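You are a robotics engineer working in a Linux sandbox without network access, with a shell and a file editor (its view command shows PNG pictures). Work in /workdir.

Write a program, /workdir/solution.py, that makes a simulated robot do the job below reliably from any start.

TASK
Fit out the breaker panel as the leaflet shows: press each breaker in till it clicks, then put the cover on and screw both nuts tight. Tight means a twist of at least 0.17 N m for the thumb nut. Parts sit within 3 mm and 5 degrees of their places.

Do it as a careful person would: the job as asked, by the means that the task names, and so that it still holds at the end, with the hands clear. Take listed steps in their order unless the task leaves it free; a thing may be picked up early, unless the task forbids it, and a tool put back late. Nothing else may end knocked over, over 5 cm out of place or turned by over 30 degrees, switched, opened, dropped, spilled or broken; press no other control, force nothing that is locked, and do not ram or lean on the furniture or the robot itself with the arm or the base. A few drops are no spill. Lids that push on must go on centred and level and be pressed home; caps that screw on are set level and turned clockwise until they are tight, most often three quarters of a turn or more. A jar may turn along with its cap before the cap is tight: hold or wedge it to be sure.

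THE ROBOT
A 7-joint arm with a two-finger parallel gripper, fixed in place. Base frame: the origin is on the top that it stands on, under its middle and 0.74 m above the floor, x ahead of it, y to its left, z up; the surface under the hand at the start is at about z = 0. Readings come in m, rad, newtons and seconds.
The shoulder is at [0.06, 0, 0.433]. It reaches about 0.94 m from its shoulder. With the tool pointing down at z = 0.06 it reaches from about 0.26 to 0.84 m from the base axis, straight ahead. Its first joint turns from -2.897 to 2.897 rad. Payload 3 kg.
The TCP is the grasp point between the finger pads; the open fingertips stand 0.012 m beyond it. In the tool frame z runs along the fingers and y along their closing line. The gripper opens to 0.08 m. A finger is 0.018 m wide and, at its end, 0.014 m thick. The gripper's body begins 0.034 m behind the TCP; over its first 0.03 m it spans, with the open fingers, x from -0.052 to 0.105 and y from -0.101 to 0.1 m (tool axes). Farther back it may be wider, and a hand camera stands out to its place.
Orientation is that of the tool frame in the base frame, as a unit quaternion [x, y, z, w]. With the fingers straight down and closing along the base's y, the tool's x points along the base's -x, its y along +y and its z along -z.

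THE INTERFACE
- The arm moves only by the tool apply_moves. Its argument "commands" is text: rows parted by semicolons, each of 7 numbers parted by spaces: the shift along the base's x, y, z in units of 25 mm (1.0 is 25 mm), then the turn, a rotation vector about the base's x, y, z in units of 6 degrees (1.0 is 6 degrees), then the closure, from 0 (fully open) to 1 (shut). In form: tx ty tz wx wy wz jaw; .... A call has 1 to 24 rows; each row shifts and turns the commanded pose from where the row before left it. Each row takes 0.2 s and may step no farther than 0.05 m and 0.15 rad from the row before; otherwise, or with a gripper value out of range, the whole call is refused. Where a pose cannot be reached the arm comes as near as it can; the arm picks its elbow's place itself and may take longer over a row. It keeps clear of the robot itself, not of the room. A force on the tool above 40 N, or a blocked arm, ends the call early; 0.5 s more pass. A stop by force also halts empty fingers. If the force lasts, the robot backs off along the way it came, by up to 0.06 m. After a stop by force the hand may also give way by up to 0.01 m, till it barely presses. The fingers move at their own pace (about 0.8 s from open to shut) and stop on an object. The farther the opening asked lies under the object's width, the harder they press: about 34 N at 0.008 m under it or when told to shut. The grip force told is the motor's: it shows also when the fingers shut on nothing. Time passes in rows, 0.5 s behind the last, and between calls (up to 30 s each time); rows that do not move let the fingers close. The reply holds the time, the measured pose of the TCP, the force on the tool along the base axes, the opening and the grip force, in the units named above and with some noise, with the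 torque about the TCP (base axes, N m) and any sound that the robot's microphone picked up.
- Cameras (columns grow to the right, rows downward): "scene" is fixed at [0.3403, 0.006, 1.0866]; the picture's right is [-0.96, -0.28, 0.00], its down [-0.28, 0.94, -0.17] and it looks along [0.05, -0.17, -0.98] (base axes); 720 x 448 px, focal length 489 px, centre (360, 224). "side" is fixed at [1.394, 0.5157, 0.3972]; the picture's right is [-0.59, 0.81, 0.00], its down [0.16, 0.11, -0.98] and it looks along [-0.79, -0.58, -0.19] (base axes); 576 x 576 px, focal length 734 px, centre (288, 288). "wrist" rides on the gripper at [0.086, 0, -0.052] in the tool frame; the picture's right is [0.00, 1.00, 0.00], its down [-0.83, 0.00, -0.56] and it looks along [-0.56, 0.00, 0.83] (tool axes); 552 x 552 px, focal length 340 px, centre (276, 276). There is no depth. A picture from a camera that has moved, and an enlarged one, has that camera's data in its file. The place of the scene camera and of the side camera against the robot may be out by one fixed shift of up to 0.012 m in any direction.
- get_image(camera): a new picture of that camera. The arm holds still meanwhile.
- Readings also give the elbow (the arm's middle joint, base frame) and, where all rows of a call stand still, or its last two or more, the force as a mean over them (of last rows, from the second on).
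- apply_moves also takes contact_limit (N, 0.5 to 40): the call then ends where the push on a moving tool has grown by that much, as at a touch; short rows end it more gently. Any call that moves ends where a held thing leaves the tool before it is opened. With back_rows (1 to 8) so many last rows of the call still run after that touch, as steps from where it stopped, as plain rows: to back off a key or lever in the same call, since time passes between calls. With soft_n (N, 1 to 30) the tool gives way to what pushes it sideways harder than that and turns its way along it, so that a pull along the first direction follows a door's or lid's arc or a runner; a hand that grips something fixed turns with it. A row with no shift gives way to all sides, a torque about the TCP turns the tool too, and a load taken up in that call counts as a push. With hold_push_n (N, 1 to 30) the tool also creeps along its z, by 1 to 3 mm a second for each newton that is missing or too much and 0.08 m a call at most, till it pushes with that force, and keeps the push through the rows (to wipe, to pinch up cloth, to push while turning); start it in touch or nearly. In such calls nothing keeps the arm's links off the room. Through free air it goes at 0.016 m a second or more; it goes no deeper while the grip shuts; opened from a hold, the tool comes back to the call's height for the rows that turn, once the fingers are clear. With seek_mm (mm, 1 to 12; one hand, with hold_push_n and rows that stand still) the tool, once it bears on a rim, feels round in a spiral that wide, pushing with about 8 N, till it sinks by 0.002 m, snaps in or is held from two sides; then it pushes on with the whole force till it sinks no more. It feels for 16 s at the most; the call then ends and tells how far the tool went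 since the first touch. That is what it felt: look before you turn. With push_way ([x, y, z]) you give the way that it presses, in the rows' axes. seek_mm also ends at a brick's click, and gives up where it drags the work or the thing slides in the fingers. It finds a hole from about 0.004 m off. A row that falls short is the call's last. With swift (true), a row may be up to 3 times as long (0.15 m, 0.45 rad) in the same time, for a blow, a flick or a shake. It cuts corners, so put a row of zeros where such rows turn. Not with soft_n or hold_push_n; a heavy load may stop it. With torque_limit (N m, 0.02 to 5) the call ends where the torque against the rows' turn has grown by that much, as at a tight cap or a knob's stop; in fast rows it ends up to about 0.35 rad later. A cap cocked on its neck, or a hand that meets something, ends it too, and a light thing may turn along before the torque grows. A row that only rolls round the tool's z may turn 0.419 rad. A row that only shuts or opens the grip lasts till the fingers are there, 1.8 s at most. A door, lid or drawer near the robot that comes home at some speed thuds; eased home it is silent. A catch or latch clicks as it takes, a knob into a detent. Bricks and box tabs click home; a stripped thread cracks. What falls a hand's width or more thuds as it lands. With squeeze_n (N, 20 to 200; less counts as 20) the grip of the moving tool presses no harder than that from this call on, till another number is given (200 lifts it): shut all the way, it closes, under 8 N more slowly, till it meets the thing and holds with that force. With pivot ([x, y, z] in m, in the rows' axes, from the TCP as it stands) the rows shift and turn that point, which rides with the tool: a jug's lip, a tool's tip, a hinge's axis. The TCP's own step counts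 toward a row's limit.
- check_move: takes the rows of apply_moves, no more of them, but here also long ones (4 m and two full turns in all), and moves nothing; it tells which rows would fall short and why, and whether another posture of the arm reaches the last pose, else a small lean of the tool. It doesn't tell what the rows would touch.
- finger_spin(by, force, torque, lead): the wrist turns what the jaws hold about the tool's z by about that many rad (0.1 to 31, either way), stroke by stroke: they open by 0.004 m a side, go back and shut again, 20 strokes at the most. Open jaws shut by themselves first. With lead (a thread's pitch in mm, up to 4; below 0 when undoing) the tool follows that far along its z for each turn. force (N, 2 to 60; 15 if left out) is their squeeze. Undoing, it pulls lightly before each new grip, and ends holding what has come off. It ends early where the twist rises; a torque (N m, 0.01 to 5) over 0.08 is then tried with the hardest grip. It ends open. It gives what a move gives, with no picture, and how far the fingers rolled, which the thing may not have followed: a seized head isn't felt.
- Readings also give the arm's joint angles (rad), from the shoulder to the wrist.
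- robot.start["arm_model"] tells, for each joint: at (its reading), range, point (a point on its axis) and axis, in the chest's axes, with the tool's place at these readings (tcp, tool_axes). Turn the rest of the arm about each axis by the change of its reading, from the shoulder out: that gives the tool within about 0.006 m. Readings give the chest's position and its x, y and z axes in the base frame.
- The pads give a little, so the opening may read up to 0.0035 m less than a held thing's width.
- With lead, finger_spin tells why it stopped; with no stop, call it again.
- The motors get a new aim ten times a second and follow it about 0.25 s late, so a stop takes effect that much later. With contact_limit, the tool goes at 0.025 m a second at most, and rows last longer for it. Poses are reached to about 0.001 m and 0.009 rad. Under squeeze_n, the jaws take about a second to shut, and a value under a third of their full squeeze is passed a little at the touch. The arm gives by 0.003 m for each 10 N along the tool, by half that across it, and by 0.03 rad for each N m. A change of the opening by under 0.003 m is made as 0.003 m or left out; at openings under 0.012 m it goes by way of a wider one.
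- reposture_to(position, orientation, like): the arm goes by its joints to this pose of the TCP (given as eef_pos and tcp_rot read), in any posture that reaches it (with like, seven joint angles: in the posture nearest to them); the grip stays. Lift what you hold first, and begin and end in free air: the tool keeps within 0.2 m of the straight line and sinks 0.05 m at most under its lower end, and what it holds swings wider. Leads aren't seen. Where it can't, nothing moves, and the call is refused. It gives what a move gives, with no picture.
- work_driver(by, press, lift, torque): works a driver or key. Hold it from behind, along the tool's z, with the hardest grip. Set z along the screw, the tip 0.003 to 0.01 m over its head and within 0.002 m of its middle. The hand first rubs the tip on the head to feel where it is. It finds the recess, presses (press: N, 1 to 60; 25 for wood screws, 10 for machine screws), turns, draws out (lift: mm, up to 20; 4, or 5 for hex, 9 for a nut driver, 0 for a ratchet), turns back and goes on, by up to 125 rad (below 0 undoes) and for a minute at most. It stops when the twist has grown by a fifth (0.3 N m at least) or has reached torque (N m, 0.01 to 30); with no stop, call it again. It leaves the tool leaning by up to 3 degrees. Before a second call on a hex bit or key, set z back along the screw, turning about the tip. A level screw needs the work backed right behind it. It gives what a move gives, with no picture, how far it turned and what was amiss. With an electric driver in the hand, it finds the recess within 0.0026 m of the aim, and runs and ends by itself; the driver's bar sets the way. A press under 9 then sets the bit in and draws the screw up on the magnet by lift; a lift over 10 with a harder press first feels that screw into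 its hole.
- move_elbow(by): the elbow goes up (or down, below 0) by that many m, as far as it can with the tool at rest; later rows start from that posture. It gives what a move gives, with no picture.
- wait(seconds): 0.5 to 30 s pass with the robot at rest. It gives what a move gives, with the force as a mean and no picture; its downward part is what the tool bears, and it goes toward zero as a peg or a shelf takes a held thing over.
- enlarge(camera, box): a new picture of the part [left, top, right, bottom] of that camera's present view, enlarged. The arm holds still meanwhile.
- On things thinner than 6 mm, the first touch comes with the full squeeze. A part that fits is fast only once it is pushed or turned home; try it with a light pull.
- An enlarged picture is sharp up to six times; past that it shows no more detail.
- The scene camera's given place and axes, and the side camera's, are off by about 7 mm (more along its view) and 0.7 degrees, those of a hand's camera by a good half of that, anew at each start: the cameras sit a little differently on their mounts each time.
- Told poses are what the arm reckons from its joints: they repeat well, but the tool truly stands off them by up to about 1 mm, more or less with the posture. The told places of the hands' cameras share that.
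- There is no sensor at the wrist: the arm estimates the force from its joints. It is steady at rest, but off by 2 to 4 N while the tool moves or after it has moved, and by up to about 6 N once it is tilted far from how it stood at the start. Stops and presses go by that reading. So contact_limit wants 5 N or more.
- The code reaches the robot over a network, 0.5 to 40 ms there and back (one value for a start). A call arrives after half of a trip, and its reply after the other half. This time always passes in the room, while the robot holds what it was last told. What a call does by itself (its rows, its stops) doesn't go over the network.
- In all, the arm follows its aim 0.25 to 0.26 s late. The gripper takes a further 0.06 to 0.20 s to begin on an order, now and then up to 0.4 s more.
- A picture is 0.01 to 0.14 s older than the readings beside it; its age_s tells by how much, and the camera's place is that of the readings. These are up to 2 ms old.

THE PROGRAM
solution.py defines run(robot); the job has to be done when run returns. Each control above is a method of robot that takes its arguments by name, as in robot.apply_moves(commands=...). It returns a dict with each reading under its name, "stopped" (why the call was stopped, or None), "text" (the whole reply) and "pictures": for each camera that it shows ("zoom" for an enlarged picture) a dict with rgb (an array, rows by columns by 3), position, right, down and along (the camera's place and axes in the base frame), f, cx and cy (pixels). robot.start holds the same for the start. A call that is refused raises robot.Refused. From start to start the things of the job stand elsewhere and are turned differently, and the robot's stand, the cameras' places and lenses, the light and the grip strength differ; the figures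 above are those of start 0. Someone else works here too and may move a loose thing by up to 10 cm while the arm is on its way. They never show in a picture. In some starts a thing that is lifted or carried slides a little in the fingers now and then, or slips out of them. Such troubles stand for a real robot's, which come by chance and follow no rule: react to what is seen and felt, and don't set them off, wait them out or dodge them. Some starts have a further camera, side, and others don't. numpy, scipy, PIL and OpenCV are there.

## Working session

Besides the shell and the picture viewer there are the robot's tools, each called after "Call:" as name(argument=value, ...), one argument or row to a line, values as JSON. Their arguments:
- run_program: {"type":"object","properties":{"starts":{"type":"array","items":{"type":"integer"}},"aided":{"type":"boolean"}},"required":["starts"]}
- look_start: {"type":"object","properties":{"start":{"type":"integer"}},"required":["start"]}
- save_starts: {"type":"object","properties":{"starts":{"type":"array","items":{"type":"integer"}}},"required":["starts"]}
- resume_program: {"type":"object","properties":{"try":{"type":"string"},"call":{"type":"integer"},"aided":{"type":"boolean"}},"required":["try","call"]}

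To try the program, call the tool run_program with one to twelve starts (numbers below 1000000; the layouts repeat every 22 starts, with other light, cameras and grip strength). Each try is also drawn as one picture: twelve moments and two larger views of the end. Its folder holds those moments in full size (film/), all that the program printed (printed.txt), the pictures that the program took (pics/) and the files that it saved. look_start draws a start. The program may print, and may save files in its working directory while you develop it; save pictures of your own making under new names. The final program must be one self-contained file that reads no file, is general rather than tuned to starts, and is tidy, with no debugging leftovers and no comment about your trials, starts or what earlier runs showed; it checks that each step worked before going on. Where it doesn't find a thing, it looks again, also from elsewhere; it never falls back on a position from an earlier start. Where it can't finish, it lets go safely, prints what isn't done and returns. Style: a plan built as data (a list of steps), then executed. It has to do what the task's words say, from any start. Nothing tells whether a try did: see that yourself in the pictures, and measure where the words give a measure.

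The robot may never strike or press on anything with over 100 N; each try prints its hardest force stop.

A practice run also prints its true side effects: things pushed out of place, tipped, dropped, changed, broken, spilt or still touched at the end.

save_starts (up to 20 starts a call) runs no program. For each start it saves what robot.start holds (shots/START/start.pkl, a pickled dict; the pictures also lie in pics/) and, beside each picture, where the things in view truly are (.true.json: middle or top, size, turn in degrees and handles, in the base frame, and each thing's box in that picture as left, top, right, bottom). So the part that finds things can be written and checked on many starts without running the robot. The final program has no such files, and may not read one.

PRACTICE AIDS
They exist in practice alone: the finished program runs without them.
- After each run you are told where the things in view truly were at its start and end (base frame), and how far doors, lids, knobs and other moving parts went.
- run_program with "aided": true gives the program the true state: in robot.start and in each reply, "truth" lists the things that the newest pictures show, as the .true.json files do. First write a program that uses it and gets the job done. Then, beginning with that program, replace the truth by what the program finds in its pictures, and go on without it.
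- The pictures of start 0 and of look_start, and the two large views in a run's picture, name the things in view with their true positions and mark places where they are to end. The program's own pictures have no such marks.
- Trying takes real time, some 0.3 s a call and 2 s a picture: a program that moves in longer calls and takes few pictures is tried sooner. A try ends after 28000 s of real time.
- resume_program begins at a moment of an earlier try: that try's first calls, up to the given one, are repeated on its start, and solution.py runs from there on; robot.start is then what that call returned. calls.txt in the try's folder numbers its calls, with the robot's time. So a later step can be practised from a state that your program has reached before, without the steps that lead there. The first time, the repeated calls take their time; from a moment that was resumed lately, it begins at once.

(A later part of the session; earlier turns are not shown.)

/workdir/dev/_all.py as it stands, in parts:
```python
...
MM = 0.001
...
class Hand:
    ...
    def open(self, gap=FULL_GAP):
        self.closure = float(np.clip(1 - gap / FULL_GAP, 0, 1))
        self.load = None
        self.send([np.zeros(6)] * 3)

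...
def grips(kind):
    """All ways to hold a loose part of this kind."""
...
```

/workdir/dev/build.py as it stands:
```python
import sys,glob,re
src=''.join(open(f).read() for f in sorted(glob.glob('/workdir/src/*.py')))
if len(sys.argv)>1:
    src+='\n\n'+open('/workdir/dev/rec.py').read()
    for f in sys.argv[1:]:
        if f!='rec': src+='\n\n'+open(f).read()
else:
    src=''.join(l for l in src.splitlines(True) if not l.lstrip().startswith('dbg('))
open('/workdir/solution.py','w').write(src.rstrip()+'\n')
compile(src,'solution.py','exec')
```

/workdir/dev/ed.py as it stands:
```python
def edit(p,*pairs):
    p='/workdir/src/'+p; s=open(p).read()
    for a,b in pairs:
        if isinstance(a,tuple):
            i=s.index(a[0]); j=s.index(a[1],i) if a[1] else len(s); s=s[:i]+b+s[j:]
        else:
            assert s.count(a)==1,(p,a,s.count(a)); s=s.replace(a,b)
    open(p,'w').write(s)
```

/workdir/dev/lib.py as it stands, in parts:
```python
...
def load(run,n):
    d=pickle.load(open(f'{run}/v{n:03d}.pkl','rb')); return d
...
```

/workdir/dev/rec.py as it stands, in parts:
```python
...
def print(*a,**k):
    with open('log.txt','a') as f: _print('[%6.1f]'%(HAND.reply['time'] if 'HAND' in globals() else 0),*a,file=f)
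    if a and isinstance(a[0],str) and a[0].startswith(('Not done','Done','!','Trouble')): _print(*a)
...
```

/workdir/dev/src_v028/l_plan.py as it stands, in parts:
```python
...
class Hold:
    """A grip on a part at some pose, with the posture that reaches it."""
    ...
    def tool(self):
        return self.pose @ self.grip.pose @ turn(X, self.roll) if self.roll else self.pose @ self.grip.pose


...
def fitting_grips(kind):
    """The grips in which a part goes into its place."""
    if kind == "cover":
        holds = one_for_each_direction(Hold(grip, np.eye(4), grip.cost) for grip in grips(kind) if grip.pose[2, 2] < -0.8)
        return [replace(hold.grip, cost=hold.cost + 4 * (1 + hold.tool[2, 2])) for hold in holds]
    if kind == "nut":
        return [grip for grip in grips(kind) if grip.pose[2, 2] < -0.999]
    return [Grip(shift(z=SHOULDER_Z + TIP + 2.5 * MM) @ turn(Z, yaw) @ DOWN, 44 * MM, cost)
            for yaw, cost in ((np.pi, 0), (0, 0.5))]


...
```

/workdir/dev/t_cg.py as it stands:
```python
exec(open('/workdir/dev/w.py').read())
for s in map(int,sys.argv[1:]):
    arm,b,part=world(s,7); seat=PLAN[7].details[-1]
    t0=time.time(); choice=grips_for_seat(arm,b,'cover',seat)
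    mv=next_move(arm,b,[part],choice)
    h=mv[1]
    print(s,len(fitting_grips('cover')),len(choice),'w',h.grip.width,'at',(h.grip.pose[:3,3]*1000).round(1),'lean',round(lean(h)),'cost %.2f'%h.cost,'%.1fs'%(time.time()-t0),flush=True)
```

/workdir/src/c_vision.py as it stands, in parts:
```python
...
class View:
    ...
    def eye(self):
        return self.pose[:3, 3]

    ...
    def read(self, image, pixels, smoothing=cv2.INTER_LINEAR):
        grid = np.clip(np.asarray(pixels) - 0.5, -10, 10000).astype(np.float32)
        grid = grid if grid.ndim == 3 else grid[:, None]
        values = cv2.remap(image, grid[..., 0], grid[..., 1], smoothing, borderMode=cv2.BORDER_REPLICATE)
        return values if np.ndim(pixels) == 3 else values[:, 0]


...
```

```bash
cd /workdir && cat > /tmp/e2.py <<'EOF'
exec(open('/workdir/dev/ed.py').read())
edit('l_plan.py',
('''        holds = one_for_each_direction(Hold(grip, np.eye(4), grip.cost) for grip in grips(kind) if grip.pose[2, 2] < -0.8)
        return [replace(hold.grip, cost=hold.cost + 4 * (1 + hold.tool[2, 2])) for hold in holds]
''','''        holds = [Hold(grip, np.eye(4), grip.cost + 4 * (1 + grip.pose[2, 2])) for grip in grips(kind) if grip.pose[2, 2] < -0.8]
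        return [replace(hold.grip, cost=hold.cost) for along in np.array([0, -7.5, 7.5, -12.5, 12.5]) * MM
                for hold in one_for_each_direction(hold for hold in holds if abs(hold.tool[0, 3] - along) < MM)]
'''))
EOF
cp src/l_plan.py /tmp/l_plan_old.py; python3 /tmp/e2.py; python3 -c "
import pickle;print(sorted(pickle.load(open('/workdir/dev/worlds.pkl','rb'))))"; python3 dev/t_cg.py 0 1 3 4 5 8 9 11 13 14 15
```

```text
[0, 1, 3, 4, 5, 8, 9, 11, 13, 14, 15]
0 84 84 w 0.012000000000000004 at [  7.5 -52.   19.5] lean 0 cost 1.36 2.1s
1 84 84 w 0.012000000000000004 at [ 12.5 -52.   19.5] lean 20 cost 1.70 1.4s
3 84 84 w 0.012000000000000004 at [  0.  -52.   19.5] lean 1 cost 1.66 1.3s
4 84 84 w 0.012000000000000004 at [  0.  -52.   19.5] lean 10 cost 0.43 1.0s
5 84 84 w 0.012000000000000004 at [  7.5 -52.   19.5] lean 20 cost 0.70 1.1s
8 84 84 w 0.012000000000000004 at [  7.5 -52.   19.5] lean 20 cost 0.77 1.3s
9 84 83 w 0.04 at [  0.  -52.   19.5] lean 10 cost 1.84 0.9s
11 84 81 w 0.012000000000000004 at [  0.  -52.   19.5] lean 0 cost 1.73 1.3s
13 84 84 w 0.012000000000000004 at [  0.  -52.   19.5] lean 1 cost 1.48 1.3s
14 84 84 w 0.012000000000000004 at [  0.  -52.   19.5] lean 0 cost 1.51 0.8s
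15 84 84 w 0.012000000000000004 at [  7.5 -52.   19.5] lean 1 cost 1.45 1.3s
```

```bash
cd /workdir && python3 dev/t_plan.py 0 11 && timeout 400 python3 dev/t_any.py other 14 && python3 dev/build.py rec && cp -r src dev/src_v029
```

```text
start 0 leaflet [-35.87 173.59  -1.6 ]
   red    [r(-0.08,-0.20) w44 l30 c1.5 -> upz l60 c4.8 dq3.2] FIT r(-0.11,-0.16) w44 l0 c0.0 5.4s
   green  FIT g(-0.12,0.11) w44 l0 c0.0 0.1s
   blue   [b(0.03,-0.20) w65 l14 c1.0 -> upx l15 c3.9 dq0.4] [b(-0.05,-0.22) w44 l29 c1.4 -> upz l60 c3.4 dq3.0] FIT b(-0.05,-0.22) w44 l0 c0.1 8.2s
   green  [g(-0.34,-0.11) w44 l20 c2.1 -> upz l70 c4.6 dq3.5] FIT g(-0.05,-0.22) w44 l0 c0.2 4.3s
   yellow [y(-0.22,-0.24) w44 l30 c1.3 -> upz l60 c2.7 dq3.0] FIT y(-0.11,-0.22) w44 l0 c0.1 5.8s
   blue   [b(-0.33,0.18) w44 l4 c3.6 ROLL -> upx l0 c6.0 dq1.7] [b(-0.11,-0.22) w44 l29 c1.5 -> upz l60 c2.7 dq3.4] FIT b(-0.11,-0.22) w44 l0 c0.2 7.4s
   cover  FIT c(0.23,0.01) w12 l0 c1.4 2.0s
   nut    FIT n(-0.23,0.03) w24 l0 c0.3 0.6s
   nut    FIT n(-0.24,-0.15) w24 l0 c0.3 0.5s
start 11 leaflet [  4.98 165.5   -2.38]
   red    [r(-0.19,-0.15) w65 l15 c0.8 -> upx l15 c5.5 dq1.2] [r(-0.17,-0.24) w44 l29 c1.4 -> upz l60 c4.5 dq3.6] FIT r(-0.20,-0.16) w44 l0 c0.0 5.0s
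   green  [g(-0.35,-0.10) w44 l20 c1.8 -> upz l70 c4.9 dq1.8] FIT g(-0.32,-0.13) w44 l0 c0.1 3.9s
   blue   [b(-0.28,-0.25) w44 l30 c1.4 -> upz l60 c2.9 dq2.7] FIT b(-0.27,-0.24) w44 l0 c0.2 4.2s
   green  [g(-0.26,0.08) w65 l15 c1.0 -> upx l15 c3.3 dq0.5] [g(-0.27,-0.21) w44 l29 c1.4 -> upz l60 c2.7 dq3.6] FIT g(-0.24,-0.25) w44 l0 c0.4 8.2s
   yellow [y(-0.06,-0.18) w65 l14 c1.4 -> upx l15 c2.9 dq0.5] [y(-0.23,-0.25) w44 l29 c1.3 -> upz l60 c3.0 dq2.6] FIT y(-0.18,-0.22) w44 l0 c0.7 6.8s
   blue   [b(-0.23,-0.03) w65 l15 c1.0 -> upx l15 c2.7 dq0.1] [b(-0.27,-0.09) w44 l30 c1.4 -> upz l60 c3.0 dq2.1] FIT b(-0.27,-0.09) w44 l0 c0.8 5.8s
   cover  FIT c(0.27,-0.04) w12 l0 c1.7 1.1s
   nut    FIT n(-0.16,0.10) w24 l0 c1.3 0.1s
   nut    [n(0.13,0.11) w24 l10 c1.0 -> upz l9 c1.8 dq1.0] FIT n(-0.28,-0.02) w24 l0 c0.3 17.1s
14 green 96 off [-0.3  0.4 -0.5] tilt 78 79 8s
14 blue 102 off [-0.3  0.1  0. ] tilt 90 90 10s
14 cover 108 off [ 0.   0.2 -0.1] tilt 5 5 20s
```

Call:
run_program(
  starts=[11,0,8,9,12,14],
  aided=true,
)

```text
start 11: the program ran to its end; ended at 1576 s after 893 calls; force stops 0; side effects: breaker kitchen on the floor; picture: runs/029_start11/film.png
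truly, at the start (base frame, m): panel cover middle [0.26, -0.024, 0.03], turned -175.0 degrees; red double breaker middle [0.146, 0.436, 0.025], turned -87.0 degrees; green breaker middle [0.378, 0.508, 0.012], turned -135.0 degrees; blue breaker middle [0.042, 0.528, 0.012], turned 9.0 degrees; green breaker middle [0.199, 0.596, 0.012], turned 13.0 degrees; yellow double breaker middle [0.119, 0.308, 0.025], turned 31.0 degrees; blue breaker middle [0.26, 0.479, 0.012], turned 11.0 degrees; thumb nut middle [0.394, 0.409, 0.007], turned 180.0 degrees; thumb nut middle [0.409, 0.117, 0.007], turned 77.0 degrees; panel leaflet middle [0.556, 0.241, 0.133], turned -92.0 degrees
truly, at the end (base frame, m): panel cover middle [0.26, -0.024, 0.03], turned -175.0 degrees; red double breaker middle [0.295, 0.326, 0.051], turned -90.0 degrees; green breaker middle [-0.275, 0.379, -0.728], turned -82.0 degrees; blue breaker middle [0.295, 0.263, 0.051], turned -90.0 degrees; green breaker middle [0.295, 0.288, 0.051], turned -90.0 degrees; yellow double breaker middle [0.119, 0.308, 0.025], turned 31.0 degrees; blue breaker middle [0.265, 0.481, 0.012], turned 16.0 degrees; thumb nut middle [0.394, 0.409, 0.007], turned 180.0 degrees
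Trouble with the red breaker in slots 1 and 2: the red part has fallen.
Trouble with the blue breaker in slot 4: the blue part has fallen.
Trouble with the blue breaker in slot 4: the blue part has fallen.
Trouble with the green breaker in slot 5: the green part has fallen.
Trouble with the green breaker in slot 5: the green part has fallen.
Trouble with the green breaker in slot 5: no loose green part was found.
Trouble with the green breaker in slot 5: no loose green part was found.
Trouble with the green breaker in slot 5: no loose green part was found.
Trouble with the green breaker in slot 5: no loose green part was found.
Trouble with the green breaker in slot 5: no loose green part was found.
Trouble with the green breaker in slot 5: no loose green part was found.
Not done: the green breaker in slot 5, the yellow breaker in slots 6 and 7, the blue breaker in slot 8, the cover, the front nut, the back nut.

start 0: the program ran to its end; ended at 1075 s after 460 calls; force stops 0; side effects: none; picture: runs/029_start0/film.png
truly, at the start (base frame, m): panel cover middle [0.116, -0.302, 0.03], turned 111.0 degrees; red double breaker middle [0.435, -0.098, 0.025], turned 114.0 degrees; green breaker middle [0.465, -0.404, 0.037], turned -79.0 degrees; blue breaker middle [0.68, -0.471, 0.012], turned 77.0 degrees; green breaker middle [0.687, -0.188, 0.012], turned 42.0 degrees; yellow double breaker middle [0.567, -0.052, 0.025], turned 170.0 degrees; blue breaker middle [0.32, -0.094, 0.012], turned -50.0 degrees; thumb nut middle [0.583, -0.321, 0.007], turned 131.0 degrees; thumb nut middle [0.593, -0.146, 0.007], turned 66.0 degrees; cover rest middle [0.116, -0.302, 0.009], turned -159.0 degrees; blue knob middle [-0.065, -0.365, 0.019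], turned 0.0 degrees; blue cartridge middle [-0.065, -0.275, 0.027], turned -110.0 degrees; panel leaflet middle [0.382, -0.565, 0.133], turned 179.0 degrees; red knob middle [-0.15, -0.365, 0.019], turned 0.0 degrees; red cartridge middle [-0.14, -0.275, 0.027], turned -160.0 degrees; bonnet nut middle [-0.065, -0.19, 0.006], turned 0.0 degrees
truly, at the end (base frame, m): panel cover middle [0.351, -0.296, 0.079], turned -180.0 degrees; red double breaker middle [0.426, -0.295, 0.051], turned 180.0 degrees; green breaker middle [0.388, -0.295, 0.051], turned 180.0 degrees; blue breaker middle [0.261, -0.295, 0.051], turned -180.0 degrees; green breaker middle [0.337, -0.295, 0.051], turned 180.0 degrees; yellow double breaker middle [0.299, -0.295, 0.051], turned -180.0 degrees; blue breaker middle [0.363, -0.295, 0.051], turned 180.0 degrees; thumb nut middle [0.43, -0.234, 0.076], turned 122.0 degrees; thumb nut middle [0.3, -0.356, 0.076], turned 16.0 degrees; panel leaflet middle [0.382, -0.565, 0.133], turned 179.0 degrees; cover rest middle [0.116, -0.302, 0.009], turned -159.0 degrees; blue knob middle [-0.065, -0.365, 0.019], turned 0.0 degrees; blue cartridge middle [-0.065, -0.275, 0.027], turned -110.0 degrees; bonnet nut middle [-0.065, -0.19, 0.006], turned 0.0 degrees
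Done: the panel is fitted out.

start 8: the program ran to its end; ended at 1233 s after 531 calls; force stops 0; side effects: none; picture: runs/029_start8/film.png
truly, at the start (base frame, m): panel cover middle [0.285, -0.013, 0.03], turned 135.0 degrees; red double breaker middle [0.749, 0.341, 0.037], turned -134.0 degrees; green breaker middle [0.706, 0.141, 0.012], turned -97.0 degrees; blue breaker middle [0.616, 0.283, 0.012], turned -150.0 degrees; green breaker middle [0.631, 0.453, 0.012], turned 176.0 degrees; yellow double breaker middle [0.506, 0.384, 0.025], turned 141.0 degrees; blue breaker middle [0.825, 0.264, 0.012], turned -24.0 degrees; thumb nut middle [0.544, -0.037, 0.007], turned -30.0 degrees; thumb nut middle [0.718, 0.268, 0.007], turned 36.0 degrees; cover rest middle [0.285, -0.013, 0.009], turned -135.0 degrees; panel leaflet middle [0.777, -0.029, 0.133], turned -134.0 degrees
truly, at the end (base frame, m): panel cover middle [0.527, 0.11, 0.079], turned -135.0 degrees; red double breaker middle [0.581, 0.163, 0.051], turned -135.0 degrees; green breaker middle [0.518, 0.101, 0.051], turned -135.0 degrees; blue breaker middle [0.536, 0.118, 0.051], turned -135.0 degrees; green breaker middle [0.554, 0.136, 0.051], turned -135.0 degrees; yellow double breaker middle [0.491, 0.074, 0.051], turned -135.0 degrees; blue breaker middle [0.464, 0.047, 0.051], turned -135.0 degrees; thumb nut middle [0.535, 0.031, 0.076], turned -121.0 degrees; thumb nut middle [0.54, 0.209, 0.076], turned 44.0 degrees; panel leaflet middle [0.777, -0.029, 0.133], turned -134.0 degrees; cover rest middle [0.285, -0.013, 0.009], turned -135.0 degrees; blue knob middle [0.283, -0.233, 0.019], turned 45.0 degrees; blue cartridge middle [0.219, -0.17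, 0.027], turned -65.0 degrees; bonnet nut middle [0.159, -0.11, 0.006], turned 45.0 degrees
Trouble with the red breaker in slots 1 and 2: the red part has fallen.
Done: the panel is fitted out.

start 9: the program ran to its end; ended at 1171 s after 534 calls; force stops 0; side effects: none; picture: runs/029_start9/film.png
truly, at the start (base frame, m): panel cover middle [0.238, 0.244, 0.03], turned 175.0 degrees; red double breaker middle [0.442, 0.666, 0.025], turned 135.0 degrees; green breaker middle [0.401, 0.51, 0.037], turned 156.0 degrees; blue breaker middle [0.151, 0.422, 0.012], turned -38.0 degrees; green breaker middle [0.149, 0.761, 0.012], turned 102.0 degrees; yellow double breaker middle [0.087, 0.536, 0.025], turned -42.0 degrees; blue breaker middle [0.245, 0.643, 0.012], turned 67.0 degrees; thumb nut middle [0.332, 0.654, 0.007], turned 48.0 degrees; thumb nut middle [0.065, 0.381, 0.007], turned 109.0 degrees; panel leaflet middle [0.552, 0.372, 0.133], turned -87.0 degrees; cover rest middle [0.238, 0.244, 0.009], turned -95.0 degrees
truly, at the end (base frame, m): panel cover middle [0.295, 0.451, 0.079], turned -90.0 degrees; red double breaker middle [0.295, 0.526, 0.051], turned -90.0 degrees; green breaker middle [0.295, 0.488, 0.051], turned -90.0 degrees; blue breaker middle [0.295, 0.463, 0.051], turned -90.0 degrees; green breaker middle [0.295, 0.437, 0.051], turned -90.0 degrees; yellow double breaker middle [0.295, 0.399, 0.051], turned -90.0 degrees; blue breaker middle [0.295, 0.361, 0.051], turned -90.0 degrees; thumb nut middle [0.234, 0.53, 0.076], turned 36.0 degrees; thumb nut middle [0.356, 0.4, 0.076], turned 59.0 degrees; panel leaflet middle [0.552, 0.372, 0.133], turned -87.0 degrees; cover rest middle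 [0.238, 0.244, 0.009], turned -95.0 degrees; blue knob middle [0.365, 0.035, 0.019], turned 90.0 degrees; blue cartridge middle [0.275, 0.035, 0.027], turned -20.0 degrees; bonnet nut middle [0.19, 0.035, 0.006], turned 90.0 degrees
Done: the panel is fitted out.

start 12: the program ran to its end; ended at 2756 s after 1768 calls; force stops 0; side effects: none; picture: runs/029_start12/film.png
truly, at the start (base frame, m): panel cover middle [0.305, 0.212, 0.03], turned -166.0 degrees; red double breaker middle [0.401, 0.744, 0.025], turned -129.0 degrees; green breaker middle [0.381, 0.624, 0.012], turned -82.0 degrees; blue breaker middle [0.173, 0.591, 0.012], turned 163.0 degrees; green breaker middle [0.046, 0.621, 0.012], turned 124.0 degrees; yellow double breaker middle [0.096, 0.333, 0.025], turned 72.0 degrees; blue breaker middle [0.079, 0.471, 0.012], turned -56.0 degrees; thumb nut middle [0.256, 0.658, 0.007], turned -104.0 degrees; thumb nut middle [0.163, 0.423, 0.007], turned 173.0 degrees; panel leaflet middle [0.566, 0.45, 0.133], turned -91.0 degrees; cover rest middle [0.305, 0.212, 0.009], turned -76.0 degrees; blue knob middle [0.365, 0.035, 0.019], turned 90.0 degrees; blue cartridge middle [0.275, 0.035, 0.027], turned -20.0 degrees; red knob middle [0.365, -0.05, 0.019], turned 90.0 degrees; red cartridge middle [0.275, -0.04, 0.027], turned -70.0 degrees; bonnet nut middle [0.19, 0.035, 0.006], turned 90.0 degrees
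truly, at the end (base frame, m): panel cover middle [0.305, 0.212, 0.03], turned -166.0 degrees; red double breaker middle [0.387, 0.735, 0.025], turned -153.0 degrees; green breaker middle [0.381, 0.624, 0.012], turned -82.0 degrees; blue breaker middle [0.173, 0.591, 0.012], turned 163.0 degrees; green breaker middle [0.046, 0.621, 0.012], turned 124.0 degrees; yellow double breaker middle [0.096, 0.333, 0.025], turned 72.0 degrees; blue breaker middle [0.079, 0.471, 0.012], turned -56.0 degrees; thumb nut middle [0.256, 0.658, 0.007], turned -104.0 degrees; thumb nut middle [0.163, 0.423, 0.007], turned 173.0 degrees; ridge cap middle [0.45, 0.924, 0.013], turned 0.0 degrees; panel leaflet middle [0.566, 0.45, 0.133], turned -91.0 degrees; chimney roof middle [0.45, 0.994, 0.018], turned 0.0 degrees; yard sign middle [0.615, 0.924, 0.018], turned -78.0 degrees; model tree middle [0.615, 0.996, 0.038], turned -90.0 degrees; cooler roof middle [0.45, 1.085, 0.016], turned 0.0 degrees
Trouble with the red breaker in slots 1 and 2: the red part could not be taken up.
Trouble with the red breaker in slots 1 and 2: the red part could not be taken up.
Trouble with the red breaker in slots 1 and 2: the red part could not be taken up.
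Trouble with the red breaker in slots 1 and 2: the red part could not be taken up.
Trouble with the red breaker in slots 1 and 2: the red part could not be taken up.
Trouble with the red breaker in slots 1 and 2: the red part could not be taken up.
Trouble with the red breaker in slots 1 and 2: the red part could not be taken up.
Trouble with the red breaker in slots 1 and 2: the red part could not be taken up.
Not done: the red breaker in slots 1 and 2, the green breaker in slot 3, the blue breaker in slot 4, the green breaker in slot 5, the yellow breaker in slots 6 and 7, the blue breaker in slot 8, the cover, the front nut, the back nut.

start 14: the program ran to its end; ended at 1110 s after 474 calls; force stops 0; side effects: none; picture: runs/029_start14/film.png
truly, at the start (base frame, m): panel cover middle [0.076, -0.274, 0.03], turned 92.0 degrees; red double breaker middle [0.648, -0.15, 0.025], turned 130.0 degrees; green breaker middle [0.59, -0.296, 0.012], turned 62.0 degrees; blue breaker middle [0.482, -0.224, 0.037], turned -179.0 degrees; green breaker middle [0.676, -0.297, 0.012], turned -149.0 degrees; yellow double breaker middle [0.275, -0.117, 0.025], turned -92.0 degrees; blue breaker middle [0.627, -0.43, 0.012], turned 26.0 degrees; thumb nut middle [0.507, -0.347, 0.007], turned -109.0 degrees; thumb nut middle [0.366, -0.429, 0.007], turned -51.0 degrees; panel leaflet middle [0.312, -0.567, 0.133], turned -179.0 degrees; cover rest middle [0.076, -0.274, 0.009], turned -178.0 degrees; blue knob middle [-0.065, -0.365, 0.019], turned 0.0 degrees; blue cartridge middle [-0.065, -0.275, 0.027], turned -110.0 degrees
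truly, at the end (base frame, m): panel cover middle [0.35, -0.296, 0.079], turned -180.0 degrees; red double breaker middle [0.426, -0.295, 0.051], turned 180.0 degrees; green breaker middle [0.388, -0.295, 0.051], turned 180.0 degrees; blue breaker middle [0.363, -0.295, 0.051], turned 180.0 degrees; green breaker middle [0.337, -0.295, 0.051], turned 180.0 degrees; yellow double breaker middle [0.299, -0.295, 0.051], turned -180.0 degrees; blue breaker middle [0.261, -0.295, 0.051], turned 180.0 degrees; thumb nut middle [0.43, -0.234, 0.076], turned -147.0 degrees; thumb nut middle [0.3, -0.356, 0.076], turned -98.0 degrees; panel leaflet middle [0.312, -0.567, 0.133], turned -179.0 degrees; cover rest middle [0.075, -0.274, 0.009], turned -178.0 degrees; blue knob middle [-0.065, -0.365, 0.019], turned 0.0 degrees; blue cartridge middle [-0.065, -0.275, 0.027], turned -110.0 degrees; bonnet nut middle [-0.065, -0.19, 0.006], turned 0.0 degrees
Done: the panel is fitted out.
```

```bash
cd /workdir && grep -v "^\[ *[0-9.]*\]    \[" runs/029_start12/log.txt | head -50 | cut -c1-220; echo ......; grep -n "" runs/029_start11/log.txt | sed -n '/green breaker in slot 5/,$p' | head -5 | cut -c1-200; cat dev/sumlog.py
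```

```text
[  10.2] far look 0.888 [18.58 24.81 -5.21  0.3   0.22  0.5 ]
[  68.2] calibrated 7 [ 0.45  2.94 -4.85  0.22 -0.12  0.2 ] [295.91 450.08   0.26   0.17  -0.08 -90.17]
[  68.2] missing []
[  68.2] grips for seat [np.float64(0.0), np.float64(0.57)] 2
[  68.2] pick red w 0.044 lean 29.871 cost 1.401 play 0.014 roll 0.0 at [0.402  0.7437 0.0244] 
[  88.4]   hover v 20 True 0.566 [ 0.23  0.53 -0.46 -0.08 -0.05  0.02]
[  95.9]   shut 0.044 42.7 [-1.7 -0.2  1.7] [-1.48 -0.07 -0.51  0.35  0.26 -0.04]
[  98.1]   in hand v 21 0.89 253 [ 0.15 -0.04  0.92 -0.61 -1.25  0.07] gap 0.044 [-0.1 -0.1 -3.1]
[  99.8]   in hand v 22 0.839 254 [-0.02 -0.14  0.01 -0.25  0.01 -0.17] gap 0.044 [ 0.7  0.8 -3.6]
[ 107.9]   put [0.0885 0.4091 0.3212] [ 0.2 -0.7 -1.2]
[ 112.1]   stands v 23 True 0.55 [-1.07 -0.11 -1.93 -0.27 -0.09 -0.02]
[ 112.1] pick red w 0.044 lean 20.087 cost 1.341 play 0.014 roll 0.0 at [0.3877 0.7365 0.0241] 
[ 117.1]   hover v 24 True 0.602 [ 0.25  0.01  0.09  0.22 -0.06 -0.02]
[ 124.6]   shut 0.044 43.2 [-1.2  1.9  2.1] [ 0.49 -0.11 -0.36  0.08  0.22 -0.03]
[ 126.8]   in hand v 25 0.85 314 [-0.3   0.17 -0.36 -0.17 -0.35 -0.21] gap 0.044 [-0.2 -0.9 -2.7]
[ 127.9]   in hand v 26 0.878 314 [-0.07  0.19  0.02  0.08  0.01  0.  ] gap 0.044 [ 0.1 -1.  -2.4]
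[ 135.2]   put [0.3605 1.006  0.1332] [-1.2 -0.5 -0.4]
[ 139.1]   stands v 27 True 0.611 [-0.7  -0.23 -1.61  0.03 -0.07 -0.01]
[ 139.1] pick red w 0.044 lean 20.067 cost 1.338 play 0.014 roll 0.0 at [0.3878 0.7361 0.0245] 
[ 144.0]   hover v 28 True 0.583 [ 0.16 -0.26  0.15 -0.01 -0.05 -0.03]
[ 152.1]   shut 0.044 43.0 [0.  0.4 1.9] [ 0.76  0.74 -0.13  0.13 -0.06  0.04]
[ 154.3]   in hand v 29 0.84 313 [-0.4   0.12 -0.34 -0.11 -0.37 -0.04] gap 0.044 [-1.6 -0.6 -1.8]
[ 156.2]   in hand v 30 0.834 314 [ 0.01  0.07 -0.    0.    0.01  0.01] gap 0.044 [-0.7 -0.7 -1.8]
[ 163.1]   put [-0.1778 -0.1695 -0.2574] [-2.5  2.7  2.9]
[ 167.7]   stands v 31 True 0.59 [-0.85 -0.91  1.01 -0.31 -0.07 -0.01]
[ 167.7] pick red w 0.044 lean 20.068 cost 1.332 play 0.014 roll 0.0 at [0.3869 0.7336 0.0243] 
[ 171.6]   hover v 32 True 0.568 [ 0.21  0.05  0.01  0.09 -0.06 -0.01]
[ 178.6]   shut 0.044 42.7 [-0.3 -0.3  1.8] [ 0.19 -0.   -0.46  0.18  0.27  0.22]
[ 180.8]   in hand v 33 0.896 316 [ 0.19 -0.22 -0.15 -0.23 -0.15 -0.32] gap 0.044 [-2.3  0.  -2.3]
[ 181.7]   in hand v 34 0.892 316 [-0.01 -0.03  0.01 -0.05  0.01 -0.11] gap 0.044 [-1.5 -1.1 -2.5]
[ 189.4]   put [-0.032   0.6018 -0.136 ] [-0.9 -0.5  0. ]
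[ 193.6]   stands v 35 True 0.597 [-0.55 -0.09 -1.2  -0.22 -0.07  0.  ]
[ 193.6] pick red w 0.044 lean 20.068 cost 1.335 play 0.014 roll 0.0 at [0.3873 0.7359 0.0246] 
[ 198.4]   hover v 36 True 0.569 [ 0.02  0.45  0.1   0.24 -0.04 -0.04]
[ 205.7]   shut 0.044 43.3 [-0.9 -0.8  1.2] [ 1.15 -0.38  0.07  0.04  0.03 -0.11]
[ 207.9]   in hand v 37 0.827 314 [-0.63 -0.05 -0.44 -0.2  -0.45 -0.27] gap 0.044 [-0.6 -0.3 -1.1]
[ 209.7]   in hand v 38 0.792 314 [-0.01 -0.02  0.01 -0.14 -0.   -0.15] gap 0.044 [-0.2  0.5 -0.4]
[ 217.4]   put [0.2559 1.2839 0.6045] [-1.4  0.1  0.2]
[ 221.8]   stands v 39 True 0.619 [-0.82 -0.44 -2.32 -0.28 -0.07 -0.01]
[ 221.8] pick red w 0.044 lean 30.068 cost 1.394 play 0.014 roll 0.0 at [0.3881 0.7367 0.0243] 
[ 226.5]   hover v 40 True 0.566 [-0.02 -0.31  0.14 -0.25 -0.06 -0.02]
[ 234.5]   shut 0.044 43.0 [-1.7 -0.3  2.3] [-0.19  1.23  1.29  0.24 -0.09  0.15]
[ 236.7]   slid? 0.465 0.741 [-1.12 -0.02 -1.29 -0.68 -0.61 -0.  ]
[ 236.7]   in hand v 41 0.741 160 [-1.12 -0.02 -1.29 -0.68 -0.61 -0.  ] gap 0.044 [-0.3 -0.4 -0.2]
[ 240.2]   in hand v 42 0.937 159 [-0.2   0.04  0.14  0.37  0.36  0.25] gap 0.044 [ 0.6 -1.2 -0.2]
[ 247.3]   put [0.3445 0.531  0.4411] [-0.4  0.1 -0.3]
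[ 251.5]   stands v 43 True 0.618 [-0.31  0.79 -1.35 -0.05 -0.04 -0.02]
[ 251.5] pick red w 0.065 lean 15.019 cost 0.889 play 0.014 roll 0.0 at [0.3881 0.7356 0.0249] 
[ 258.7]   hover v 44 True 0.714 [-0.35 -0.15  1.08 -0.58 -0.08 -0.01]
[ 265.6]   shut 0.065 42.9 [-3.   0.1  1.4] [ 0.15 -0.47 -0.58  0.36  0.16 -0.09]
......
120:[ 554.1] Trouble with the green breaker in slot 5: the green part has fallen.
121:[ 574.2]    groups 5 [(3, array([0.357, 0.501, 0.018]))]
122:[ 574.2]     tumbled 0.943 [0.8, 0.8, 0.37, 0.35, 0.35, 0.34, 0.33, 0.31] 0.87 547
123:[ 574.2]    made out green 0.802 True [0.3773 0.5086 0.0132] 90.0
124:[ 574.2] grips for seat [np.float64(0.37), np.float64(0.68)] 2
import sys,re,glob
for r in sorted(glob.glob('/workdir/runs/%s_*'%sys.argv[1]),key=lambda r:int(r.split('start')[1])):
    L=open(r+'/log.txt').read().splitlines(); print('==',r.split('/')[-1],len([l for l in L if '] pick' in l]),'picks')
    for l in L:
        show=any(k in l for k in('Trouble','Not done','slid?','limit at 40','out of reach','heard: ','sought','Refused','blocked','left the tool')) and not ('heard: snap ' in l and '|' not in l)
        if 'hover v' in l and ('False' in l): show=True
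        if 'stands v' in l and ('False' in l): show=True
        if 'missing' in l and '[]' not in l: show=True
        m=re.search(r'in hand v \d+ (\S+) \d+ \[([^\]]*)\]',l)
        if m:
            a=[abs(float(x)) for x in m[2].split()]
            if float(m[1])<.62 or max(a[:3])>1.6 or max(a[3:])>1.6: show=True
        m=re.search(r'after \w+ v \d+ (\S+) \d+ \[([^\]]*)\]',l)
        if m:
            a=[abs(float(x)) for x in m[2].split()]
            if float(m[1])<.65 or max(a[:3])>1.3 or max(a[3:])>1.3: show=True
        m=re.search(r'(nut touch|  touch|laid) (\S+)',l)
        if m and float(m[2])>{'nut touch':7,'  touch':3,'laid':1.5}[m[1]]: show=True
        if show: print(l[:int(sys.argv[2]) if len(sys.argv)>2 else 190])
```

```bash
cd /workdir && grep -n "" runs/029_start11/log.txt | cut -c1-230 | sed -n 1,140p
```

```text
1:[   9.0] far look 0.994 [ 15.26 -14.68  -5.25   0.35   0.03  -0.42]
2:[  62.1] calibrated 10 [-3.7   2.5  -6.03  0.22  0.34 -0.09] [295.06 250.42   1.29  -0.01  -0.02 -89.91]
3:[  62.1] missing []
4:[  62.1] grips for seat [np.float64(0.0), np.float64(0.64)] 2
5:[  62.1] pick red w 0.065 lean 14.985 cost 0.784 play 0.014 roll 0.0 at [0.1449 0.4366 0.0271] 
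6:[  73.0]   hover v 21 True 0.775 [-0.84 -0.52 -0.35 -0.12 -0.04 -0.04]
7:[  79.9]   shut 0.065 36.9 [-0.5  1.3 -0.6] [ 0.62 -0.37 -0.51 -0.31 -0.28 -0.27]
8:[  82.2]   in hand v 22 0.833 455 [-1.05  0.02  0.94  0.06  0.56  0.34] gap 0.065 [-0.9  1.5 -3.1]
9:[  86.9]   in hand v 23 0.818 455 [-0.   -0.07  0.02  0.09 -0.02  0.04] gap 0.065 [ 1.6  0.2 -3.2]
10:[  92.1]    [apply_moves t=94.0] stopped in row 6: the force on the tool changed by as much as was asked; the commanded pose now lies on the row's line, as far along as the tool got STOPPED [-0.2, 1.3, -3.0]
11:[  95.1]   put [ 0.0496 -0.0314 -0.2251] [-0.2  1.4 -2.9]
12:[  99.3]   stands v 24 True 0.716 [-0.11  0.36 -0.2   0.5  -0.   -0.  ]
13:[  99.3] pick red w 0.044 lean 30.005 cost 1.426 play 0.014 roll 0.0 at [0.055  0.4152 0.0261] 
14:[ 112.5]   hover v 27 True 0.694 [-0.16 -0.68  0.07 -0.22 -0.01 -0.01]
15:[ 122.2]   shut 0.044 37.5 [ 1.7  0.8 -1.7] [ 0.46 -0.59  0.13 -0.06 -0.01 -0.09]
16:[ 124.4]   in hand v 28 0.981 160 [-0.47 -0.01  0.14 -0.27 -0.26 -0.27] gap 0.044 [ 0.9  1.6 -5.8]
17:[ 124.4]    [reposture_to t=127.0] stopped: the held thing left the tool; the commanded pose is now the measured one STOPPED [1.1, 0.9, -1.7]
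18:[ 128.1] Trouble with the red breaker in slots 1 and 2: the red part has fallen.
19:[ 148.2]    groups 3 [(3, array([0.047, 0.423, 0.041]))]
20:[ 148.2]     tumbled 0.877 [0.72, 0.72, 0.35, 0.25, 0.25, 0.23, 0.21, 0.21] 0.844 632
21:[ 148.2]    made out red 0.722 True [0.0694 0.4239 0.0255] 89.999
22:[ 148.2] grips for seat [np.float64(0.0), np.float64(0.64)] 2
23:[ 148.2] pick red w 0.044 lean 29.999 cost 1.576 play 0.014 roll 0.0 at [0.0694 0.4239 0.0255] 
24:[ 175.9]   hover v 33 True 1.0 [0. 0. 0. 0. 0. 0.]
25:[ 184.3]   shut 0.044 36.9 [ 0.1  0.  -0.3] [ 0.05 -0.32  0.91 -0.05 -0.02 -0.1 ]
26:[ 186.6]   slid? 0.72 0.925 [-0.82 -0.07 -0.74 -0.17 -0.03 -0.14]
27:[ 186.6]   in hand v 34 0.925 164 [-0.82 -0.07 -0.74 -0.17 -0.03 -0.14] gap 0.044 [ 2.2  2.2 -5.6]
28:[ 197.7]   in hand v 35 1.0 165 [-0.02  0.07  0.04  0.06 -0.05  0.08] gap 0.044 [-3.   0.2 -5.8]
29:[ 203.6]   put [ 0.3714  0.6329 -0.4716] [-1.3  1.1  0.2]
30:[ 208.6]   stands v 36 True 0.734 [ 0.57  0.24 -0.63 -0.04  0.02 -0.03]
31:[ 208.6] pick red w 0.044 lean 0.048 cost 0.003 play 0.014 roll 0.0 at [0.1303 0.4454 0.0377] 
32:[ 215.9]   hover v 37 True 0.714 [-0.3  -0.2  -0.1  -0.03  0.03 -0.04]
33:[ 223.2]   shut 0.044 36.8 [-0.5 -0.1 -0.9] [-0.29 -0.01  0.25 -0.28  0.16  0.15]
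34:[ 225.4]   in hand v 38 0.786 338 [-0.06  0.   -0.29  0.34 -0.11 -0.02] gap 0.044 [-0.4  2.  -4.2]
35:[ 229.6]   in hand v 39 0.811 337 [ 0.16 -0.06 -0.11  0.04 -0.21  0.2 ] gap 0.044 [-1.1  2.6 -4.8]
36:[ 229.6]   panel 0.972 457 [-0.19 -0.17 -0.14  0.   -0.    0.01]
37:[ 235.6]   in hand v 40 0.78 338 [-0.04  0.09  0.01 -0.01  0.18 -0.16] gap 0.044 [ 0.7  0.1 -1.8]
38:[ 235.6]   panel 0.967 327 [-0.34 -0.14  0.01 -0.   -0.   -0.02]
39:[ 237.7]    [apply_moves t=239.4] heard: snap | stopped in row 6: the force on the tool changed by as much as was asked; the commanded pose now lies on the row's line, as far along as the tool got STOPPED [2.1, 1.0, -3.1]
40:[ 240.5]   touch 0.337 [ 3.6  0.1 -4.8]
41:[ 240.5]   pressed True 0.337 [ 3.6  0.1 -4.8]
42:[ 246.9] after red v 41 0.88 288 [-0.05 -0.05  0.24  0.06  0.1   0.31]
43:[ 246.9] grips for seat [np.float64(0.09), np.float64(0.97)] 2
44:[ 246.9] pick green w 0.044 lean 20.041 cost 1.62 play 0.014 roll 0.0 at [0.1979 0.5968 0.0139] 
45:[ 256.3]   hover v 42 True 0.646 [-0.9   0.12  0.7  -0.15 -0.03  0.04]
46:[ 262.9]   shut 0.044 37.4 [-0.9  0.2  0.3] [ 0.43  0.65 -0.33  0.25 -0.03  0.25]
47:[ 265.1]   in hand v 43 0.992 194 [-0.55 -0.08 -0.05  0.11  0.05  0.4 ] gap 0.044 [-0.2  1.1 -5. ]
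48:[ 270.4]   in hand v 44 0.897 194 [-0.22 -0.01  0.18 -0.01  0.09  0.01] gap 0.044 [ 0.4  2.4 -5. ]
49:[ 274.5]    [apply_moves t=276.4] stopped in row 6: the force on the tool changed by as much as was asked; the commanded pose now lies on the row's line, as far along as the tool got STOPPED [-1.5, 3.1, -0.5]
50:[ 277.5]   put [ 0.6246 -0.099  -0.5478] [-1.9  3.5 -0.4]
51:[ 281.5]   stands v 45 True 0.742 [-1.67  0.2  -0.99  0.02  0.02 -0.06]
52:[ 281.5] pick green w 0.044 lean 0.03 cost 0.095 play 0.014 roll 0.0 at [0.1611 0.5645 0.0373] 
53:[ 289.3]   hover v 47 True 0.767 [-0.16 -0.38  0.13  0.02  0.05  0.06]
54:[ 296.7]   shut 0.044 36.8 [-1.   2.4  0.5] [ 0.44 -0.19 -0.18  0.17 -0.08 -0.31]
55:[ 299.0]   in hand v 48 0.854 291 [-0.   -0.04 -0.04 -0.23  0.07  0.43] gap 0.044 [-1.   1.1 -2.5]
56:[ 304.2]   in hand v 49 0.78 291 [-0.1  -0.02  0.06 -0.02  0.16 -0.05] gap 0.044 [ 0.2  1.8 -3.6]
57:[ 304.2]   panel 0.971 568 [-0.31 -0.11  0.15 -0.    0.   -0.02]
58:[ 310.2]   in hand v 50 0.785 291 [ 0.03 -0.01  0.05 -0.02 -0.03 -0.07] gap 0.044 [ 0.9 -1.  -3. ]
59:[ 310.2]   panel 0.969 394 [-0.24 -0.24 -0.07 -0.01 -0.   -0.03]
60:[ 312.2]    [apply_moves t=314.0] stopped in row 6: the force on the tool changed by as much as was asked; the commanded pose now lies on the row's line, as far along as the tool got STOPPED [-2.5, -2.4, 6.9]
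61:[ 315.1]   touch 1.123 [ 0.5  0.  -0.7]
62:[ 316.1]    [apply_moves t=317.0] heard: snap  [-0.9, -0.1, 4.9]
63:[ 317.0]   pressed True -0.077 [-0.9 -0.1  4.9]
64:[ 323.0] after green v 51 0.863 244 [-0.15 -0.03 -0.09  0.1   0.15 -0.19]
65:[ 323.0] grips for seat [np.float64(0.24), np.float64(0.82)] 2
66:[ 323.0] pick blue w 0.044 lean 30.109 cost 1.385 play 0.014 roll 0.0 at [0.0418 0.5277 0.0132] 
67:[ 333.0]   hover v 52 True 0.623 [-0.06  0.17 -0.66  0.07 -0.   -0.02]
68:[ 339.8]   shut 0.044 37.1 [-1.2  1.4 -0.3] [-1.06  0.1  -0.57 -0.47  0.15 -0.06]
69:[ 342.0]   in hand v 53 0.941 185 [ 1.13 -0.03  0.16  0.53  1.51 -0.18] gap 0.044 [-0.2  1.3 -1.2]
70:[ 342.0]    [reposture_to t=345.1] stopped: the held thing left the tool; the commanded pose is now the measured one STOPPED [-1.6, 2.8, -0.8]
71:[ 346.2] Trouble with the blue breaker in slot 4: the blue part has fallen.
72:[ 365.0]    groups 3 [(3, array([-0.03 ,  0.509,  0.016]))]
73:[ 365.0]     tumbled 0.953 [0.74, 0.72, 0.72, 0.5, 0.4, 0.38, 0.32, 0.31] 0.83 595
74:[ 365.0]    made out blue 0.74 True [-0.0234  0.5283  0.0131] 89.999
75:[ 365.0] grips for seat [np.float64(0.24), np.float64(0.82)] 2
76:[ 365.0] pick blue w 0.044 lean 29.999 cost 2.671 play 0.014 roll 0.0 at [-0.0234  0.5283  0.0131] 
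77:[ 386.1]   hover v 58 True 1.0 [0. 0. 0. 0. 0. 0.]
78:[ 392.8]   shut 0.044 37.2 [ 0.7  2.4 -0.1] [ 0.97  0.25  0.12 -0.34 -0.24  0.17]
79:[ 395.1]   slid? 0.776 0.908 [-1.78  0.07  0.16  0.38  0.72 -0.34]
80:[ 395.1]   in hand v 59 0.908 184 [-1.78  0.07  0.16  0.38  0.72 -0.34] gap 0.044 [ 0.5  2.4 -3.8]
81:[ 399.8]    [reposture_to t=401.0] stopped: the held thing left the tool; the commanded pose is now the measured one STOPPED [1.4, 1.5, -2.2]
82:[ 402.2] Trouble with the blue breaker in slot 4: the blue part has fallen.
83:[ 418.4]    groups 3 [(3, array([0.152, 0.409, 0.019]))]
84:[ 418.4]     tumbled 0.936 [0.76, 0.76, 0.76, 0.55, 0.4, 0.37, 0.34, 0.34] 0.845 522
85:[ 418.4]    made out blue 0.765 True [0.1671 0.4242 0.0127] 90.0
86:[ 418.4] grips for seat [np.float64(0.24), np.float64(0.82)] 2
87:[ 418.4] pick blue w 0.065 lean 15.0 cost 1.13 play 0.014 roll 0.0 at [0.1671 0.4242 0.0127] 
88:[ 433.9]   hover v 64 True 0.747 [ 0.55 -0.08 -0.11 -0.06  0.02  0.02]
89:[ 441.3]   shut 0.065 36.8 [ 1.4  0.3 -0.2] [-0.61  0.13 -1.25  0.27  0.05  0.02]
90:[ 443.6]   in hand v 65 0.87 388 [-0.03 -0.02  1.15 -0.17  0.18 -0.01] gap 0.065 [ 0.6  1.6 -4.3]
91:[ 445.1]   in hand v 66 0.871 381 [ 0.12  0.03  0.56  0.02 -4.17 -0.14] gap 0.065 [ 1.9 -0.3 -2.5]
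92:[ 449.3]    [apply_moves t=451.2] stopped in row 6: the force on the tool changed by as much as was asked; the commanded pose now lies on the row's line, as far along as the tool got STOPPED [-0.5, 2.0, -0.5]
93:[ 452.3]   put [-0.598  -0.1017 -0.247 ] [ 0.3  2.4 -0.9]
94:[ 456.5]   stands v 67 True 0.697 [-0.07  0.02  0.47 -0.35 -0.01  0.01]
95:[ 456.5] pick blue w 0.044 lean 30.006 cost 1.417 play 0.014 roll 0.0 at [0.0692 0.4898 0.0135] 
96:[ 467.7]   hover v 68 True 0.559 [-0.63  0.1  -0.46  0.06 -0.01  0.02]
97:[ 475.8]   shut 0.044 37.2 [0.6 1.5 0.3] [ 0.48 -0.11  0.1  -0.28  0.11 -0.18]
98:[ 478.1]   in hand v 69 0.926 184 [-0.53  0.07 -0.01 -0.08  1.   -0.06] gap 0.044 [ 1.9  0.2 -4. ]
99:[ 488.0]   in hand v 70 1.0 185 [-0.13 -0.07  0.07 -0.   -0.02  0.02] gap 0.044 [-2.8  2.3 -2.4]
100:[ 492.1]    [apply_moves t=493.9] stopped in row 6: the force on the tool changed by as much as was asked; the commanded pose now lies on the row's line, as far along as the tool got STOPPED [-2.5, 2.0, 2.3]
101:[ 495.0]   put [-0.0125  0.286  -0.2877] [-2.6  2.3  2. ]
102:[ 499.2]   stands v 71 True 0.67 [ 0.91 -0.88 -0.62  0.    0.04  1.25]
103:[ 499.2] pick blue w 0.044 lean 0.037 cost 0.236 play 0.014 roll 0.0 at [0.071  0.49   0.0377] 
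104:[ 506.6]   hover v 72 True 0.724 [ 0.01  0.31 -0.38  0.01  0.06 -0.05]
105:[ 513.2]   shut 0.044 36.5 [ 0.1 -0.7 -0.4] [ 0.31 -0.27  0.09 -0.29 -0.13 -0.01]
106:[ 515.4]   in hand v 73 0.8 291 [-0.56 -0.   -0.39  0.31  0.37  0.06] gap 0.044 [ 0.  -0.2 -4.8]
107:[ 520.2]   in hand v 74 0.769 291 [-0.06  0.04  0.08  0.04 -0.06 -0.01] gap 0.044 [-0.3  2.2 -3.6]
108:[ 520.2]   panel 0.981 556 [-0.06 -0.25  0.11 -0.01  0.   -0.05]
109:[ 525.7]   in hand v 75 0.815 291 [ 0.24 -0.03 -0.26 -0.04 -0.2   0.03] gap 0.044 [-2.2  1.7  0.4]
110:[ 525.7]   panel 0.965 472 [ 0.06 -0.2   0.02 -0.    0.   -0.03]
111:[ 527.7]    [apply_moves t=529.5] heard: snap | stopped in row 6: the force on the tool changed by as much as was asked; the commanded pose now lies on the row's line, as far along as the tool got STOPPED [-1.8, 0.5, -1.0]
112:[ 530.6]   touch 0.281 [-1.7 -0.5 -3.5]
113:[ 530.6]   pressed True 0.281 [-1.7 -0.5 -3.5]
114:[ 537.0] after blue v 76 0.87 242 [-0.46 -0.13 -0.33  0.06  0.45 -0.4 ]
115:[ 537.0] grips for seat [np.float64(0.37), np.float64(0.68)] 2
116:[ 537.0] pick green w 0.065 lean 15.011 cost 0.992 play 0.014 roll 0.0 at [0.3767 0.5089 0.0133] 
117:[ 544.3]   hover v 77 True 0.775 [-0.49 -0.79 -1.02 -0.1   0.    0.  ]
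118:[ 551.5]   shut 0.064 36.8 [ 2.2  1.7 -0.9] [-0.82  0.91 -0.99  0.3   0.08  0.26]
119:[ 551.5]    [apply_moves t=553.0] stopped in row 5: the held thing left the tool; the commanded pose is now the measured one STOPPED [1.1, 0.9, -4.1]
120:[ 554.1] Trouble with the green breaker in slot 5: the green part has fallen.
121:[ 574.2]    groups 5 [(3, array([0.357, 0.501, 0.018]))]
122:[ 574.2]     tumbled 0.943 [0.8, 0.8, 0.37, 0.35, 0.35, 0.34, 0.33, 0.31] 0.87 547
123:[ 574.2]    made out green 0.802 True [0.3773 0.5086 0.0132] 90.0
124:[ 574.2] grips for seat [np.float64(0.37), np.float64(0.68)] 2
125:[ 574.2] pick green w 0.065 lean 15.0 cost 0.992 play 0.014 roll 0.0 at [0.3773 0.5086 0.0132] 
126:[ 593.5]   hover v 82 True 0.821 [-0.16 -0.06  0.26 -0.14 -0.01 -0.  ]
127:[ 600.4]   shut 0.064 37.3 [-0.3  1.9 -1. ] [-0.77 -0.57 -0.01 -0.3   0.12  0.22]
128:[ 602.6]   in hand v 83 0.845 299 [ 0.03  0.03 -0.02  0.42 -0.33  0.15] gap 0.064 [ 0.  -0.1 -6.2]
129:[ 607.0]   in hand v 84 0.896 300 [ 0.13 -0.05 -0.06 -0.06 -0.04 -0.17] gap 0.064 [ 1.5  1.3 -1.6]
130:[ 611.9]    [apply_moves t=613.8] stopped in row 6: the force on the tool changed by as much as was asked; the commanded pose now lies on the row's line, as far along as the tool got STOPPED [-0.9, 3.0, -2.5]
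131:[ 614.9]   put [ 0.4556  0.0822 -0.4949] [-0.7  2.7 -2.6]
132:[ 619.1]   stands v 85 True 0.784 [-0.7  -0.37 -0.03  0.05 -0.01 -0.  ]
133:[ 619.1] pick green w 0.044 lean 30.005 cost 1.449 play 0.014 roll 0.0 at [0.085  0.5049 0.0128] 
134:[ 632.4]   hover v 86 True 0.725 [-0.2  -0.12 -0.91  0.03 -0.01  0.02]
135:[ 639.5]   shut 0.044 37.2 [ 0.6 -0.3 -2.2] [ 1.01 -0.82  0.37 -0.02 -0.37 -0.11]
136:[ 641.8]   in hand v 87 0.867 183 [-3.14 -0.1   1.27 -0.07  0.92  0.23] gap 0.044 [ 0.3  2.8 -2.9]
137:[ 641.8]    [reposture_to t=644.1] stopped: the held thing left the tool; the commanded pose is now the measured one STOPPED [2.6, 3.0, -0.4]
138:[ 644.1]    [wait t=645.2] heard: thud  [2.5, 2.7, -0.5]
139:[ 645.2] Trouble with the green breaker in slot 5: the green part has fallen.
140:[ 672.3]    groups 3 [(2, array([0.417, 0.725, 0.015])), (2, array([0.427, 0.724, 0.02 ]))]
```

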